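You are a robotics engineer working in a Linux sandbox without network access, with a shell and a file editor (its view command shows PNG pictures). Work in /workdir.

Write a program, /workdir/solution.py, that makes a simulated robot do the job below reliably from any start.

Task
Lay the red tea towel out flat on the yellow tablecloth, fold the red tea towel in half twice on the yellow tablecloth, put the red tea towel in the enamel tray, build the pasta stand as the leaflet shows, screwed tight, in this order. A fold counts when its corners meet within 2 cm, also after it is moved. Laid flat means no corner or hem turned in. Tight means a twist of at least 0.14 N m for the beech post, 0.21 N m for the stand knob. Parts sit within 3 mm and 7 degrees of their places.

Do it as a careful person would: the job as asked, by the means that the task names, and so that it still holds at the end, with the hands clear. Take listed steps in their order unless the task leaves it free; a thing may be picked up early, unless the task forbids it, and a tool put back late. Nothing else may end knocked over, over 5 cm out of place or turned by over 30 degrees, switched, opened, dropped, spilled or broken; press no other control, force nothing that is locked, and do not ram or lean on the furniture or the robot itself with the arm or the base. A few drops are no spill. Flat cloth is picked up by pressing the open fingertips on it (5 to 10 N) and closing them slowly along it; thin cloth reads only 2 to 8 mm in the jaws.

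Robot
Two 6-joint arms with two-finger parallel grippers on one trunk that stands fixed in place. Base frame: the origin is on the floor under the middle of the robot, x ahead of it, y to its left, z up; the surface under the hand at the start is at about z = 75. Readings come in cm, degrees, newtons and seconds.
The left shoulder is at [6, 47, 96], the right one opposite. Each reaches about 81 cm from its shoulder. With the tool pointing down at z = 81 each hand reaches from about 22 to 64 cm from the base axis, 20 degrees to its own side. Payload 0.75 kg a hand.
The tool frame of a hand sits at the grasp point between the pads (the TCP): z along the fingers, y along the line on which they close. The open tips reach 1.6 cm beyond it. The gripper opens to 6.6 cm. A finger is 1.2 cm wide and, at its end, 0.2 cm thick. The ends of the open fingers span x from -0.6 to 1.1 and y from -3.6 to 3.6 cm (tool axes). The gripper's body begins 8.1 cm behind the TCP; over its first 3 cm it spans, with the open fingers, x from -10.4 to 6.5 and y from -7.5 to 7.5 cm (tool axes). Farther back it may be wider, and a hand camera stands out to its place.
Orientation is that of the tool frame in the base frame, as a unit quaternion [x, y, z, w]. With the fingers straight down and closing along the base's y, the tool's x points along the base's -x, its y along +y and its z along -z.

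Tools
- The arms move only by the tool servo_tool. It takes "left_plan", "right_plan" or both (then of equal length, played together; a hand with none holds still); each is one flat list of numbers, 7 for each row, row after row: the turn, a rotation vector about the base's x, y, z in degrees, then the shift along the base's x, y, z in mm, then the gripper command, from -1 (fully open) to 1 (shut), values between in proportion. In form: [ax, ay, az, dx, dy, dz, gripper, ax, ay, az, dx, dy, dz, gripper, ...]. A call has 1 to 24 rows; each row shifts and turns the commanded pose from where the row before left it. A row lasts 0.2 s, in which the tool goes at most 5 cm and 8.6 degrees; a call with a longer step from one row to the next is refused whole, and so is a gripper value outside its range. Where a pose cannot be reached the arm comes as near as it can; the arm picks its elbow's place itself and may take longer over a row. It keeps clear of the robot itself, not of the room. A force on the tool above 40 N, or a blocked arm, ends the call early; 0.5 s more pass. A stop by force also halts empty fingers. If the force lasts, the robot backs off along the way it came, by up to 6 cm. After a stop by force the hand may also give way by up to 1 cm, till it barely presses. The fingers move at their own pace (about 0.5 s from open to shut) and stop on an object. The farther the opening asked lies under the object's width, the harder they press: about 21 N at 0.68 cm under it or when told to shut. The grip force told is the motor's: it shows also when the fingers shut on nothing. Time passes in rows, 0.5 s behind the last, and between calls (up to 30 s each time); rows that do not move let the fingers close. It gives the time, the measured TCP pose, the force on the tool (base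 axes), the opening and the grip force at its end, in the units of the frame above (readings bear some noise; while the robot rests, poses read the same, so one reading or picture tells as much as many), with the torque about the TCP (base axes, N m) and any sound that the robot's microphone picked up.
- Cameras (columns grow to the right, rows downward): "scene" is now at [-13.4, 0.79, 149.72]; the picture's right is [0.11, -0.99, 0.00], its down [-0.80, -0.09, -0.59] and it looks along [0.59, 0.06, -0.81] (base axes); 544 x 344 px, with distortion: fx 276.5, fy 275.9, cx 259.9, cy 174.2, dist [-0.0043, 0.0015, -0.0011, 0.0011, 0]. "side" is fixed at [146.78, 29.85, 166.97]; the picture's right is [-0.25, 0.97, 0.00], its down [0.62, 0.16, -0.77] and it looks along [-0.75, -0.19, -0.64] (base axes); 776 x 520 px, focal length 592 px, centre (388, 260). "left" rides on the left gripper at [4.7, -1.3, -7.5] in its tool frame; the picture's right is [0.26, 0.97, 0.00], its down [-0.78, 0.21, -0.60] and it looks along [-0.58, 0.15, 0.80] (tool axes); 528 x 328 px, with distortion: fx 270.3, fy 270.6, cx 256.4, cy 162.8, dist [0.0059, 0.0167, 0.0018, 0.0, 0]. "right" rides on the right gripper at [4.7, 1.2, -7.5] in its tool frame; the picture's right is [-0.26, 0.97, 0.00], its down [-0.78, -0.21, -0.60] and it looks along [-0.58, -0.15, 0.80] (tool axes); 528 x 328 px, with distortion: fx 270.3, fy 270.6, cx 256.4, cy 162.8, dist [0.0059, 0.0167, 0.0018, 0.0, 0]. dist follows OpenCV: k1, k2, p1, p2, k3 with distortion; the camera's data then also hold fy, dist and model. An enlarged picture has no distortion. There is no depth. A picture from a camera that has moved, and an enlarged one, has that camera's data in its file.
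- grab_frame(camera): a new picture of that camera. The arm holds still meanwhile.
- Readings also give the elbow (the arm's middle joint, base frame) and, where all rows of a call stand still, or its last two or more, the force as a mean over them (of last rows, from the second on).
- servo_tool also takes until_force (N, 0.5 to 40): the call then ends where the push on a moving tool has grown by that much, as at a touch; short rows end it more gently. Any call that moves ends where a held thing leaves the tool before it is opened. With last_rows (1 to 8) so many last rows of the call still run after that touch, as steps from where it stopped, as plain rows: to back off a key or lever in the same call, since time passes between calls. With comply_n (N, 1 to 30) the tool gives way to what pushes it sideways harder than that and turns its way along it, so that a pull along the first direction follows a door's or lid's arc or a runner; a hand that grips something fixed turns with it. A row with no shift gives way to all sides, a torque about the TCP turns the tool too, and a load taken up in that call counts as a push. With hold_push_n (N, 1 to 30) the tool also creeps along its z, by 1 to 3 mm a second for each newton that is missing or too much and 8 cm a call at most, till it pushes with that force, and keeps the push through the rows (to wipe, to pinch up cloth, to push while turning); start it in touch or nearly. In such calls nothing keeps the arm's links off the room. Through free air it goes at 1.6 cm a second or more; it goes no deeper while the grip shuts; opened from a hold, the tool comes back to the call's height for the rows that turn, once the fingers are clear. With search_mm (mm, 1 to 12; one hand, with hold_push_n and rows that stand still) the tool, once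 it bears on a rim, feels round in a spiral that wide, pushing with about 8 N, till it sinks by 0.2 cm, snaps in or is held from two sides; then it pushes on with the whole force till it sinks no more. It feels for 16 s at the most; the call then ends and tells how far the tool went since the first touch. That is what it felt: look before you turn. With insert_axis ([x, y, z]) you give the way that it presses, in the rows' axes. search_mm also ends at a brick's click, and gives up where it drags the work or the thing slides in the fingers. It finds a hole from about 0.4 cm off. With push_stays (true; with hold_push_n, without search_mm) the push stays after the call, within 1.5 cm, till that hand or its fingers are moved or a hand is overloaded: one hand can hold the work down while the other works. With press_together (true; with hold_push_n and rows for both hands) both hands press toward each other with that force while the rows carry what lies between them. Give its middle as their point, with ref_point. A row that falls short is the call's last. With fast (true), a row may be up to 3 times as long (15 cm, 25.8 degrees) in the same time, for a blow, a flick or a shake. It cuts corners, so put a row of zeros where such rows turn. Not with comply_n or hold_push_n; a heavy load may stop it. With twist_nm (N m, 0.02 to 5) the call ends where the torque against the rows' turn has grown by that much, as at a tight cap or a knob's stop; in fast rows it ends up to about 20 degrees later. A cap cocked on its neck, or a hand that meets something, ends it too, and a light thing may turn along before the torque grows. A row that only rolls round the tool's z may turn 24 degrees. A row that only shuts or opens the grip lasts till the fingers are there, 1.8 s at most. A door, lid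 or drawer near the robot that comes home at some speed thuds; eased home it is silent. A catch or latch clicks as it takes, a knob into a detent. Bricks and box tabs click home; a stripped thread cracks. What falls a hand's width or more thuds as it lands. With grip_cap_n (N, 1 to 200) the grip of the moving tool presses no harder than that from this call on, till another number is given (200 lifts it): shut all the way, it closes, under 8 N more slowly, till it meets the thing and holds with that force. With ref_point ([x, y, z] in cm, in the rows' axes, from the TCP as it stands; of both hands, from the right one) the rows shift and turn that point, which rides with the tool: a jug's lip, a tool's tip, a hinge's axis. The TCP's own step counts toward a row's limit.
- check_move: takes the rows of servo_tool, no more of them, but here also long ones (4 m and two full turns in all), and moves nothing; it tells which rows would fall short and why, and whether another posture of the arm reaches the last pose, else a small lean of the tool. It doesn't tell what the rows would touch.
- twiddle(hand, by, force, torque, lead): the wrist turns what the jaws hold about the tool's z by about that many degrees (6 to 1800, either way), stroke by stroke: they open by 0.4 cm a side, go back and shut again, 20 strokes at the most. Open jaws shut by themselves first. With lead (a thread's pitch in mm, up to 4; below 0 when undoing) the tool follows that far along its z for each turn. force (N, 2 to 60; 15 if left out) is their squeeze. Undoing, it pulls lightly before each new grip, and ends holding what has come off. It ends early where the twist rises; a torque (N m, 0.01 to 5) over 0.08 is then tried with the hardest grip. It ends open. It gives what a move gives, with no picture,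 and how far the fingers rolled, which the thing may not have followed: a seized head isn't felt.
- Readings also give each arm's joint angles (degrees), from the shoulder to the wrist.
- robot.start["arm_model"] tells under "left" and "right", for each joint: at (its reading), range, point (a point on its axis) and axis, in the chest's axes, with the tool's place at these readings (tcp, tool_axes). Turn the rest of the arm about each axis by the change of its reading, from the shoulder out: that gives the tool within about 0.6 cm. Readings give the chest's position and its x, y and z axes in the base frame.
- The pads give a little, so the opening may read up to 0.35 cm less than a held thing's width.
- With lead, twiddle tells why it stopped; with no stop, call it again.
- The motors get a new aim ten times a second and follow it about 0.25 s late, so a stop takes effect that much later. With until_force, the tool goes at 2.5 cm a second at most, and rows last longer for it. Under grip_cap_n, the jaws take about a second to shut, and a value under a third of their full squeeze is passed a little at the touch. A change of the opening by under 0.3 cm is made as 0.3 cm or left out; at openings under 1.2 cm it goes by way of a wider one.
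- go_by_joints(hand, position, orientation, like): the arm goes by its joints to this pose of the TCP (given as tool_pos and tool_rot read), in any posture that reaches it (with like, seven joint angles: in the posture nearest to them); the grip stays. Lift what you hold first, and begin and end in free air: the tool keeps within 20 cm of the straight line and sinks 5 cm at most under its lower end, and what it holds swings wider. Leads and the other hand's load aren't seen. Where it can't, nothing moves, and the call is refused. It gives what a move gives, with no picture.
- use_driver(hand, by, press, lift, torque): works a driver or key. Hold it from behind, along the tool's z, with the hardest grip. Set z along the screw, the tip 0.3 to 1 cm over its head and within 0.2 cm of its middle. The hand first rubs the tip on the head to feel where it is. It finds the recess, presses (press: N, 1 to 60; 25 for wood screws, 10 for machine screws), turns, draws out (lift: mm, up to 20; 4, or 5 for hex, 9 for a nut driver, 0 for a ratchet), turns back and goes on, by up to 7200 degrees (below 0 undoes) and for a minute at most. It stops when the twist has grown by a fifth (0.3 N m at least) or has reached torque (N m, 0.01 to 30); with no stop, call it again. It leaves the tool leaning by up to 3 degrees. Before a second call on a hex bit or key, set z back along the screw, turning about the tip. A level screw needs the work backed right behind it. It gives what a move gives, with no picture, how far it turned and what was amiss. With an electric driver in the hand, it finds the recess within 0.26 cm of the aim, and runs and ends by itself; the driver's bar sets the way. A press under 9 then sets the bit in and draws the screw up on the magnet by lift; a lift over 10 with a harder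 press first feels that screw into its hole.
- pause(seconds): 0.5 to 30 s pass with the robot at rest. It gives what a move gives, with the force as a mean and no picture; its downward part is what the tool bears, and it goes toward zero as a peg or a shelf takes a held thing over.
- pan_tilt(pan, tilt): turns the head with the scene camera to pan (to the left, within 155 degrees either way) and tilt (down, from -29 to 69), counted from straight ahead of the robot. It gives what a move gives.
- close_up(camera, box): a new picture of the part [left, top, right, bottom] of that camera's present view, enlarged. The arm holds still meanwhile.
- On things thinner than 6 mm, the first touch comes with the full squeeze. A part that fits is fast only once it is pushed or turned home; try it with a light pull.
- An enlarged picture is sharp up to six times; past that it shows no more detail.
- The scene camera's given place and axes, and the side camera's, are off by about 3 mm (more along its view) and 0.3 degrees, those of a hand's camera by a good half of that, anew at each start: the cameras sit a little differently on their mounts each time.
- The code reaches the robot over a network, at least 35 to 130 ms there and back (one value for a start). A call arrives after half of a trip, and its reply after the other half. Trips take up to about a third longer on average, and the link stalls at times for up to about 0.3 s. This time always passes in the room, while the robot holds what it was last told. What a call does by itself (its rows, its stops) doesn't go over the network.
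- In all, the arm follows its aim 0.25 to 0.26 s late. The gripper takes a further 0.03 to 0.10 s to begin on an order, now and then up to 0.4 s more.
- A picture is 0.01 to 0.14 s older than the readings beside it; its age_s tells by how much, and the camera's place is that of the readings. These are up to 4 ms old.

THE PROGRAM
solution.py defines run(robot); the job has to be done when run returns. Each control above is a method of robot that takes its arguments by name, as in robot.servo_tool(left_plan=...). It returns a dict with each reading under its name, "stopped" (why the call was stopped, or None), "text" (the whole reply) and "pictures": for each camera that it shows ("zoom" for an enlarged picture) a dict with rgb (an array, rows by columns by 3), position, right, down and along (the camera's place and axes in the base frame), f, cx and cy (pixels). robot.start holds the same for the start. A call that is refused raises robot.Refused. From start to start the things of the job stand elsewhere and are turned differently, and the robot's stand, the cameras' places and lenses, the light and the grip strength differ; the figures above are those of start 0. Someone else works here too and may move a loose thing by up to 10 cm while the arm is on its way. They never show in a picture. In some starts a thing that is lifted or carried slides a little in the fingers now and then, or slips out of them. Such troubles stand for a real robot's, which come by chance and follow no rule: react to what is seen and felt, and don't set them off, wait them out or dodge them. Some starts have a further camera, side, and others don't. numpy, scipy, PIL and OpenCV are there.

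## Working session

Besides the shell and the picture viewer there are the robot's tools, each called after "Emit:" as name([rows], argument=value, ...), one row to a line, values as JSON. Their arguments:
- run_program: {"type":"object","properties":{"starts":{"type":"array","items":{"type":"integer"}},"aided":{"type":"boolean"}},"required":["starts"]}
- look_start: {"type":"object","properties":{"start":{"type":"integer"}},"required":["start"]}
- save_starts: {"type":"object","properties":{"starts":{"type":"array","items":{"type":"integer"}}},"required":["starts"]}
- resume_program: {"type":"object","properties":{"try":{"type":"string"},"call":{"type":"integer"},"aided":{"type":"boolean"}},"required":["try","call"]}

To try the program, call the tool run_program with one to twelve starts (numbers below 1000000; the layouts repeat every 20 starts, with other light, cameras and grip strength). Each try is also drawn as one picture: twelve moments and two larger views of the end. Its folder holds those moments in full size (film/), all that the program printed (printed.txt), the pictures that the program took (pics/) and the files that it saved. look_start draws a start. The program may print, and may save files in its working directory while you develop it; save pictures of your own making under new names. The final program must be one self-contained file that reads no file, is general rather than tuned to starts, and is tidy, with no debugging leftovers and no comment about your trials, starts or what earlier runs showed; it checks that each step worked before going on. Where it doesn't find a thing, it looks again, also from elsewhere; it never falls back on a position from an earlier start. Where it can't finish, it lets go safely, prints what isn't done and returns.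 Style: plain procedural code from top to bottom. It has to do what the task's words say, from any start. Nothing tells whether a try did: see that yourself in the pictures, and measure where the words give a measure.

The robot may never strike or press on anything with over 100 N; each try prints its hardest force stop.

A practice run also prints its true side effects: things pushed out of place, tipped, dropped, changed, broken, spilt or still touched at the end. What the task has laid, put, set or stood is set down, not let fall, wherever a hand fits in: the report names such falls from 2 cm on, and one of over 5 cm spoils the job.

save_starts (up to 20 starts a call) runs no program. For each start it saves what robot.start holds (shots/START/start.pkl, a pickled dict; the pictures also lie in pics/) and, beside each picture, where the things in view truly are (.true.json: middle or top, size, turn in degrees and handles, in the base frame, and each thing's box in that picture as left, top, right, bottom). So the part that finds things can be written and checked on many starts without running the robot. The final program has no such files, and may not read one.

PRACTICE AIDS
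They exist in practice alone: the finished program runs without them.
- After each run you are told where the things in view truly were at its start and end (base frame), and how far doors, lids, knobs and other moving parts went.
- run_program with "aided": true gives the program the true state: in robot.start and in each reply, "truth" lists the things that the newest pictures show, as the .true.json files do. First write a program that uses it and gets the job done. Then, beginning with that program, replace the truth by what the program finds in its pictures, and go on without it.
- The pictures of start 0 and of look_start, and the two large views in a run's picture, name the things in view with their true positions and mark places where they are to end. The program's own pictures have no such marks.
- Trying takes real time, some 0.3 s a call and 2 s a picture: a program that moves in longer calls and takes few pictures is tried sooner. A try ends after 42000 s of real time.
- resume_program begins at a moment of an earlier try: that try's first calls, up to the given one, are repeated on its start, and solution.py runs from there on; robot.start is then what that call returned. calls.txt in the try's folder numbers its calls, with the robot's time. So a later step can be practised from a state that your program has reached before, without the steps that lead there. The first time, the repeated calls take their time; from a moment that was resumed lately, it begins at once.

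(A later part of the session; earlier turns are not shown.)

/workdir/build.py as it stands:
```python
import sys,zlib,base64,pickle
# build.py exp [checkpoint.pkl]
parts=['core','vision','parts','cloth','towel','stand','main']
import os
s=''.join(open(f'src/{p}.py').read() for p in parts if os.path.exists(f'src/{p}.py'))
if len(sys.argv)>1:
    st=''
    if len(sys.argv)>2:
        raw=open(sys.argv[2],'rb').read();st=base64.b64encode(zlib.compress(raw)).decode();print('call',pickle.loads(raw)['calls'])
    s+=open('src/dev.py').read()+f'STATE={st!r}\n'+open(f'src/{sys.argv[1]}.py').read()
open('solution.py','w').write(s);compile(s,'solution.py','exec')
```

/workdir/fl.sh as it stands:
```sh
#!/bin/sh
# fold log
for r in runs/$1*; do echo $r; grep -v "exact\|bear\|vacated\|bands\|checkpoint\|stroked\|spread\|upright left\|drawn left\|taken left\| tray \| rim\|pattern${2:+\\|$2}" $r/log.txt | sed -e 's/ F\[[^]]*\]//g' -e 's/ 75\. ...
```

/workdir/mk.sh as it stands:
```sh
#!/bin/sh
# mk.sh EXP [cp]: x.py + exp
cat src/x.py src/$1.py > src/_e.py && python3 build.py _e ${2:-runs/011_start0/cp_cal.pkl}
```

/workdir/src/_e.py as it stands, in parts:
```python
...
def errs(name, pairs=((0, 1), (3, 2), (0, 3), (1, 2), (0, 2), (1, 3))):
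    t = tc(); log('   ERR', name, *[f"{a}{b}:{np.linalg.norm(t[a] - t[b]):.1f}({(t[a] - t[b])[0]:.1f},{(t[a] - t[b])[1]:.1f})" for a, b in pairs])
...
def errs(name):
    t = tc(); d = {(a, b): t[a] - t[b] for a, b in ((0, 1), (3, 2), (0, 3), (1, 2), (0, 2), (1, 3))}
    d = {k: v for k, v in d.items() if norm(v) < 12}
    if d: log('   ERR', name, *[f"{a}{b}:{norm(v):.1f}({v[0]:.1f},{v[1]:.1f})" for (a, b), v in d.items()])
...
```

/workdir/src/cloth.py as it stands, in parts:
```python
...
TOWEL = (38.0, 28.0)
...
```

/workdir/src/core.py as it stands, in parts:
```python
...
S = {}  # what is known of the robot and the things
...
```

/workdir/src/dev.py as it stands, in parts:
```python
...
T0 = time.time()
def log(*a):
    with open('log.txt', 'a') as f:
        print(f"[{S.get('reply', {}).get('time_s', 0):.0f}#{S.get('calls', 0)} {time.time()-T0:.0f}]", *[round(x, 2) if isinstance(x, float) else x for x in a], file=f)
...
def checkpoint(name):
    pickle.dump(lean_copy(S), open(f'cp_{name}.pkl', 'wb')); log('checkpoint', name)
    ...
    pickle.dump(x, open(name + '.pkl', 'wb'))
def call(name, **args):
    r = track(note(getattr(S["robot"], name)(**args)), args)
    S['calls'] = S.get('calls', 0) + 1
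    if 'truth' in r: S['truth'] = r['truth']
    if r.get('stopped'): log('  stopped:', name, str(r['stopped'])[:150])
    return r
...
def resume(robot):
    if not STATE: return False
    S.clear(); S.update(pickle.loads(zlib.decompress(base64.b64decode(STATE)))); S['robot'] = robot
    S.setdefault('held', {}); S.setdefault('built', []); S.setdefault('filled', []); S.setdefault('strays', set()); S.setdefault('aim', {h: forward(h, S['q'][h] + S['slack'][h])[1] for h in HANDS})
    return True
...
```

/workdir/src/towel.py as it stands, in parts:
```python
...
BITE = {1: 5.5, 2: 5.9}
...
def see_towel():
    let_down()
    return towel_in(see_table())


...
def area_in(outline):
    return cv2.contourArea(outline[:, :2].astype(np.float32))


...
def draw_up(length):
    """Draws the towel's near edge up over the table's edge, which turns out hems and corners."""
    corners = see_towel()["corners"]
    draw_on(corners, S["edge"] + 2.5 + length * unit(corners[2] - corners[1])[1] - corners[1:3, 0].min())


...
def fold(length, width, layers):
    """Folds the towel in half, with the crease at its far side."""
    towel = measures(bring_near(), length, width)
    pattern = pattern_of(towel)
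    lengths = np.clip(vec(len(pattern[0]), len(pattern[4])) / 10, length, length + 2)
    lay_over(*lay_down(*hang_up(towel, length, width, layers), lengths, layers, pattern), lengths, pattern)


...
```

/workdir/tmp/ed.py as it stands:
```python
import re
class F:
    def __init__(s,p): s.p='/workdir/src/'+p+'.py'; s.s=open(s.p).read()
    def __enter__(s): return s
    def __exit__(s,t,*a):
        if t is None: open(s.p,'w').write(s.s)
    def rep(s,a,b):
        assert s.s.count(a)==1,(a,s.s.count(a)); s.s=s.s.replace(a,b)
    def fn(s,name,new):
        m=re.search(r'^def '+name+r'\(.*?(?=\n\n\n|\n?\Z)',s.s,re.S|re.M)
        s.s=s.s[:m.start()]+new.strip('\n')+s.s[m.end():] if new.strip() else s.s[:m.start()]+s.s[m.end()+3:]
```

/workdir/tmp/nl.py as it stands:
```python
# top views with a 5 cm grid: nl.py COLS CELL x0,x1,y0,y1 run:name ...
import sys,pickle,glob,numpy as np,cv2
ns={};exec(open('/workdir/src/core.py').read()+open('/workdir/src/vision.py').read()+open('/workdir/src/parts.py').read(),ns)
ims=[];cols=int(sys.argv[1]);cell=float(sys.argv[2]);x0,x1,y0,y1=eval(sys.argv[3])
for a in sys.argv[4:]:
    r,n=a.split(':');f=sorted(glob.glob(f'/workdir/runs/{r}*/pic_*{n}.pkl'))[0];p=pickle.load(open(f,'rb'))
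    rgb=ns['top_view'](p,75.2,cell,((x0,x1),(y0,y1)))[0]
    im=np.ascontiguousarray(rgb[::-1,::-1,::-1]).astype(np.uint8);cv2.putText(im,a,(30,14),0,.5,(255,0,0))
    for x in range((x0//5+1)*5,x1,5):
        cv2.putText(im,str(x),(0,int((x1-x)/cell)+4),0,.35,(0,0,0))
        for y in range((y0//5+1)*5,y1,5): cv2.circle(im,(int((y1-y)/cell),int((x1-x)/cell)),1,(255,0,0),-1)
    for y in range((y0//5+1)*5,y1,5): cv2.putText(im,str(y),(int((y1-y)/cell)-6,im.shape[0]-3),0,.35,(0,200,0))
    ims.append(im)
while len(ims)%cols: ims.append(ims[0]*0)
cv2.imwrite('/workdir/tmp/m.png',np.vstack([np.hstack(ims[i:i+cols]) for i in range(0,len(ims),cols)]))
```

```bash
cd /workdir && python3 - <<'E'
s=open('src/dev.py').read()
s=s.replace("def call(name, **args):\n","LIMIT = 900\ndef call(name, **args):\n    if time.time() - T0 > LIMIT: checkpoint('limit'); raise RuntimeError('time limit')\n")
open('src/dev.py','w').write(s)
E
python3 tmp/nl.py 4 0.15 17,70,2,56 $(for n in 0161 0192 0272 0385 0436 0468 0498 1019 1051 1081 1111 1312; do echo 081_start3:${n}_scene; done); grep "#161 \|#192 \|#272 \|#436 \|#498 \|#1051 \|#1111 " runs/081*/log.txt | grep seen | cut -c1-120
```

```text
[276#161 79] seen 27.3 15.7 75.1 | 63.2 13.2 75.1 | 63.0 41.4 75.1 | 25.1 41.0 75.1 | open 1.0 top 75.6 seen (25.4 13.4)
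[328#192 176] seen 25.1 15.7 75.1 | 62.2 11.3 75.1 | 64.4 39.2 75.1 | 26.5 42.0 75.1 | open 1.0 top 76.0 seen (24.3 14.6
[514#272 637] seen 34.9 27.1 78.9 | 52.1 34.0 75.4 | 43.3 19.2 76.8 | 31.4 21.6 75.1 | open 0.33 top 80.9 seen (34.4 19.
[847#436 1293] seen 60.3 27.1 75.8 | 26.3 31.4 76.1 | 31.9 20.9 75.3 | 63.0 13.1 75.1 | open 0.67 top 77.8 seen (24.0 15
[955#498 1505] seen 60.4 25.9 75.7 | 35.8 32.0 76.8 | 27.8 14.9 76.2 | 62.3 8.9 75.2 | open 0.65 top 78.2 seen (26.3 12.
[2140#1051 4224] seen 27.1 28.1 75.1 | 64.5 32.2 75.1 | 62.3 13.9 75.1 | 26.0 12.7 75.2 | open 0.77 top 76.9 seen (25.5 
[2244#1111 4446] seen 27.7 29.6 75.1 | 65.2 33.5 75.4 | 62.9 14.7 75.1 | 26.7 12.8 75.2 | open 0.82 top 76.9 seen (26.2 
```

View /workdir/tmp/m.png

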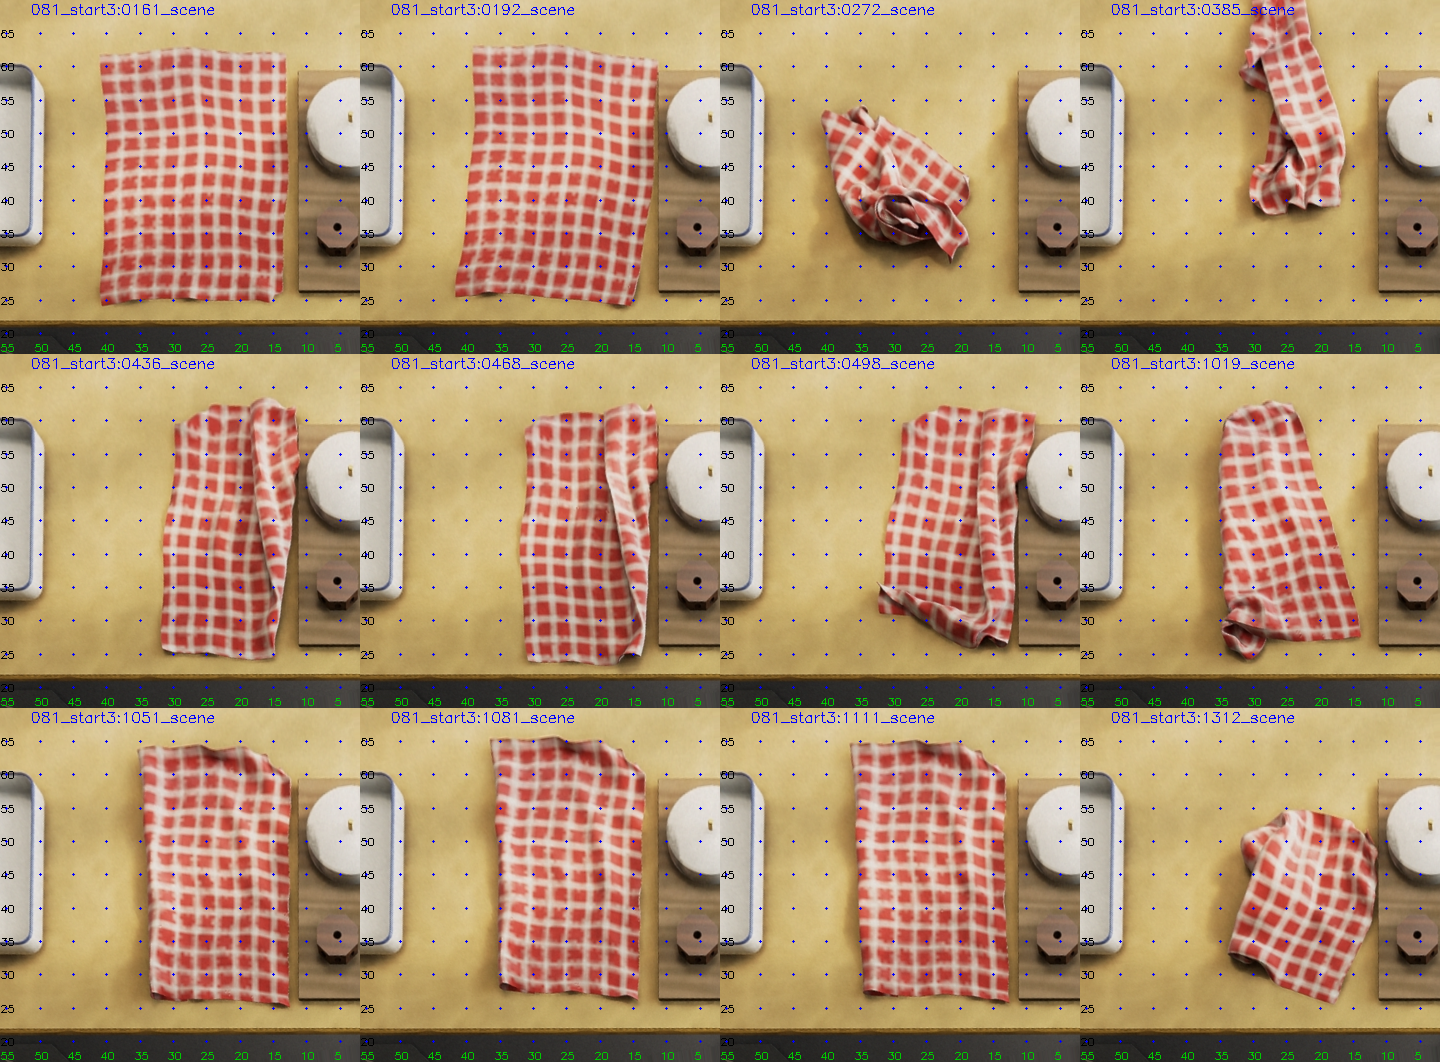

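```bash
cd /workdir && python3 - <<'E'
import sys;sys.path.append('tmp')
from ed import F
with F('towel') as f:
    f.rep('short.max() < 2 and area_in(towel["outline"]) > 0.92','short.max() < 2.2 and area_in(towel["outline"]) > 0.9')
    f.rep("BITE = {1: 5.5, 2: 5.9}","BITE = {1: 4.7, 2: 5.0}")
E
cat > src/e32.py <<'E'

def run(robot):
    resume(robot)
    S['board'] += np.random.uniform(-0.2, 0.3); BITE[1] += np.random.uniform(-0.2, 0.1); log('bite', BITE[1])
    try: fold(*TOWEL, 1); draw_up(19); see_towel(); errs('end'); checkpoint('fold1')
    except Failed as e: log('FAILED', e)
E
./mk.sh e32 runs/076_start3/cp_flat.pkl
```

```text
call 127
```

Emit:
resume_program(try="076_start3", call=127, aided=true)

```text
start 3: the program ran to its end; ended at 297 s after 45 calls; force stops 0; side effects: towel tray was pushed out of place; picture: runs/082_start3/film.png
truly, at the start (base frame, cm): red tea towel middle [46.3, 26.5, 75.9], its own corners [[29.9, 33.9, 75.1], [28.1, 20.8, 75.1], [63.4, 20.1, 75.1], [61.7, 34.9, 75.1]], 51% lying open; yellow tablecloth top [58.6, 16.1, 75.0], turned -90.0 degrees; towel tray top [41.3, 52.3, 75.4], turned -93.0 degrees; marble foot middle [50.1, 3.1, 77.6], turned -90.0 degrees; walnut hub middle [34.6, 5.1, 77.0], turned -90.0 degrees; brass washer middle [49.1, -12.9, 76.9], turned -90.0 degrees; drying rod middle [36.1, -2.4, 77.1], turned -90.0 degrees; drying rod middle [36.1, -6.2, 77.1], turned -90.0 degrees; drying rod middle [36.1, -10.0, 77.1], turned -90.0 degrees; drying rod middle [36.1, -13.8, 77.1], turned -90.0 degrees; drying rod middle [36.1, -17.6, 77.1], turned -90.0 degrees; drying rod middle [36.1, -21.4, 77.1], turned -90.0 degrees; drying rod middle [36.1, -25.2, 77.1], turned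 -90.0 degrees; drying rod middle [36.1, -29.0, 77.1], turned -90.0 degrees; beech post middle [55.6, -17.8, 77.7], turned 0.0 degrees; stand knob middle [49.1, -20.9, 77.4], turned -90.0 degrees
truly, at the end (base frame, cm): red tea towel middle [35.5, 27.4, 75.3], its own corners [[34.5, 42.2, 75.8], [35.9, 14.4, 75.7], [26.2, 13.8, 75.1], [26.0, 41.0, 75.1]], 50% lying open; yellow tablecloth top [58.6, 16.1, 75.0], turned -90.0 degrees; towel tray top [46.1, 59.1, 75.4], turned -91.0 degrees; marble foot middle [50.1, 3.1, 77.6], turned -90.0 degrees; walnut hub middle [34.6, 5.1, 77.0], turned -90.0 degrees; brass washer middle [49.1, -12.9, 76.9], turned -90.0 degrees; drying rod middle [36.1, -2.4, 77.1], turned -90.0 degrees; drying rod middle [36.1, -6.2, 77.1], turned -90.0 degrees; drying rod middle [36.1, -10.0, 77.1], turned -90.0 degrees; drying rod middle [36.1, -13.8, 77.1], turned -90.0 degrees; drying rod middle [36.1, -17.6, 77.1], turned -90.0 degrees; drying rod middle [36.1, -21.4, 77.1], turned -90.0 degrees; drying rod middle [36.1, -25.2, 77.1], turned -90.0 degrees; drying rod middle [36.1, -29.0, 77.1], turned -90.0 degrees; beech post middle [55.6, -17.8, 77.7], turned 0.0 degrees; stand knob middle [49.1, -20.9, 77.4], turned -90.0 degrees
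```

Emit:
resume_program(try="076_start3", call=127, aided=true)

```text
start 3: the program ran to its end; ended at 289 s after 41 calls; force stops 0; side effects: pasta towel on the floor; towel tray was pushed out of place; picture: runs/083_start3/film.png
truly, at the start (base frame, cm): red tea towel middle [46.3, 26.5, 75.9], its own corners [[29.9, 33.9, 75.1], [28.1, 20.8, 75.1], [63.4, 20.1, 75.1], [61.7, 34.9, 75.1]], 51% lying open; yellow tablecloth top [58.6, 16.1, 75.0], turned -90.0 degrees; towel tray top [41.3, 52.3, 75.4], turned -93.0 degrees; marble foot middle [50.1, 3.1, 77.6], turned -90.0 degrees; walnut hub middle [34.6, 5.1, 77.0], turned -90.0 degrees; brass washer middle [49.1, -12.9, 76.9], turned -90.0 degrees; drying rod middle [36.1, -2.4, 77.1], turned -90.0 degrees; drying rod middle [36.1, -6.2, 77.1], turned -90.0 degrees; drying rod middle [36.1, -10.0, 77.1], turned -90.0 degrees; drying rod middle [36.1, -13.8, 77.1], turned -90.0 degrees; drying rod middle [36.1, -17.6, 77.1], turned -90.0 degrees; drying rod middle [36.1, -21.4, 77.1], turned -90.0 degrees; drying rod middle [36.1, -25.2, 77.1], turned -90.0 degrees; drying rod middle [36.1, -29.0, 77.1], turned -90.0 degrees; beech post middle [55.6, -17.8, 77.7], turned 0.0 degrees; stand knob middle [49.1, -20.9, 77.4], turned -90.0 degrees
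truly, at the end (base frame, cm): red tea towel middle [22.1, 23.8, 1.5], its own corners [[20.4, 40.0, 0.1], [27.7, 14.7, 0.1], [23.6, 9.3, 0.1], [21.4, 33.8, 0.1]], 24% lying open; yellow tablecloth top [58.6, 16.1, 75.0], turned -90.0 degrees; towel tray top [46.1, 59.1, 75.4], turned -91.0 degrees; marble foot middle [50.1, 3.1, 77.6], turned -90.0 degrees; walnut hub middle [34.6, 5.1, 77.0], turned -90.0 degrees; brass washer middle [49.1, -12.9, 76.9], turned -90.0 degrees; drying rod middle [36.1, -2.4, 77.1], turned -90.0 degrees; drying rod middle [36.1, -6.2, 77.1], turned -90.0 degrees; drying rod middle [36.1, -10.0, 77.1], turned -90.0 degrees; drying rod middle [36.1, -13.8, 77.1], turned -90.0 degrees; drying rod middle [36.1, -17.6, 77.1], turned -90.0 degrees; drying rod middle [36.1, -21.4, 77.1], turned -90.0 degrees; drying rod middle [36.1, -25.2, 77.1], turned -90.0 degrees; drying rod middle [36.1, -29.0, 77.1], turned -90.0 degrees; beech post middle [55.6, -17.8, 77.7], turned 0.0 degrees; stand knob middle [49.1, -20.9, 77.4], turned -90.0 degrees
```

```bash
cd /workdir; ./fl.sh '08[23]' '#12[0-9] \|#13[0-9] \|upright'
```

```text
runs/082_start3
#145 hang left [ 24.1 43.1 111. ] o0.3 right [ 24.1 17.8 110.8] o0.21
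#145 hang 25.2 17.1 110.4|25.4 15.2 78.2|25.9 42.0 76.9|24.8 45.1 111.0| 
#150 drawn 42.5 15.7 82.3|21.4 13.1 67.2|21.3 40.5 65.5|44.0 43.6 82.8| 
#150 over [8. 9.2] hang [32.01 33.94] sides [13.2 40.2]
#152 drawn 44.5 15.6 82.0|21.2 13.8 69.0|21.3 41.4 67.6|47.4 43.5 82.8| 
#152 over [6.4 7.1] hang [32.36 35.11] sides [13.8 41. ]
#154 drawn 45.3 15.6 82.0|20.3 14.3 70.3|22.1 42.0 69.4|49.2 43.5 82.6| 
#154 over [5.2 5.4] hang [32. 34.95] sides [14.2 41.6]
#156 OVER [5.2 5.5] sides [14.2 41.8] hang [32.29 34.19]
#159 over left [21.6 40.7 79.4] o0.3 right [22.5 15.2 78.2] o0.21
#160 over 23.6 14.2 78.2|21.5 14.4 69.3|21.8 42.0 69.4|22.0 42.6 79.7| 
#164 seen 19.0 19.4 76.5|21.6 14.4 69.3|21.7 42.1 69.4|23.6 43.1 76.7| seen (21.3 14.4) (33.3 13.8) (32.7 42.1) (20.9 40.8)
#172 seen 36.3 14.7 75.7|26.6 14.1| 26.4 41.2| 34.9 42.5 75.8| seen (25.7 13.8) (43.6 13.2) (43.6 41.6) (25.8 39.8)
#172 ERR end 01:9.7(9.7,0.6) 32:8.6(8.5,1.2)
runs/083_start3
#144 pinched left [27.6 40.2 75. ] o0.36 right [28.5 16.6 75.2] o0.21
#147 taken 24.3 15.6 81.2|55.9 14.4| 55.3 42.4| 22.7 42.1 81.1| 
#147 hang [33.28 33.5 ]
#153 hang left [ 24.2 42.8 111.3] o0.3 right [ 24.1 17.4 111.6] o0.21
#153 hang 25.1 16.1 111.1|23.8 14.2 78.8|26.4 41.0 77.1|24.9 44.5 111.1| 
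#158 drawn 43.5 14.6 82.4|20.6 13.2 66.0|21.4 40.6 65.4|44.6 42.4 83.1| 
#158 over [6.3 6.7] hang [31.46 32.32] sides [12.8 40. ]
#160 OVER [6.6 6.9] sides [13. 40.2] hang [31.95 32.61]
#163 over left [21.4 39.2 78.5] o0.27 right [20.9 13.7 76.1] o0.21
#164 over 22.0 12.2 76.5|20.4 10.2 45.8|21.6 37.5 44.2|21.9 40.4 78.7| 
#168 FAILED the towel is not to be seen
```

```bash
cd /workdir && wc -l src/*.py
```

```text
    64 src/_e.py
   174 src/cloth.py
   414 src/core.py
    57 src/dev.py
    34 src/e1.py
    30 src/e10.py
    36 src/e11.py
    31 src/e12.py
    25 src/e13.py
    21 src/e14.py
    37 src/e15.py
    42 src/e16.py
    22 src/e17.py
    49 src/e18.py
    43 src/e19.py
    28 src/e2.py
    27 src/e20.py
    26 src/e21.py
     5 src/e22.py
    14 src/e23.py
     7 src/e24.py
     9 src/e25.py
     5 src/e26.py
    17 src/e27.py
     8 src/e28.py
    11 src/e29.py
    33 src/e3.py
    15 src/e30.py
    16 src/e31.py
     6 src/e32.py
    20 src/e33.py
    40 src/e4.py
    71 src/e5.py
    56 src/e6.py
    24 src/e7.py
    23 src/e8.py
    25 src/e9.py
    35 src/exp1.py
    26 src/exp2.py
    40 src/main.py
   222 src/parts.py
    13 src/s1.py
     5 src/s10.py
     8 src/s2.py
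    27 src/s3.py
     8 src/s4.py
    16 src/s5.py
    14 src/s6.py
    44 src/s7.py
    11 src/s8.py
    10 src/s9.py
   597 src/stand.py
     5 src/t1.py
   524 src/towel.py
   355 src/vision.py
    58 src/x.py
  3583 total
```

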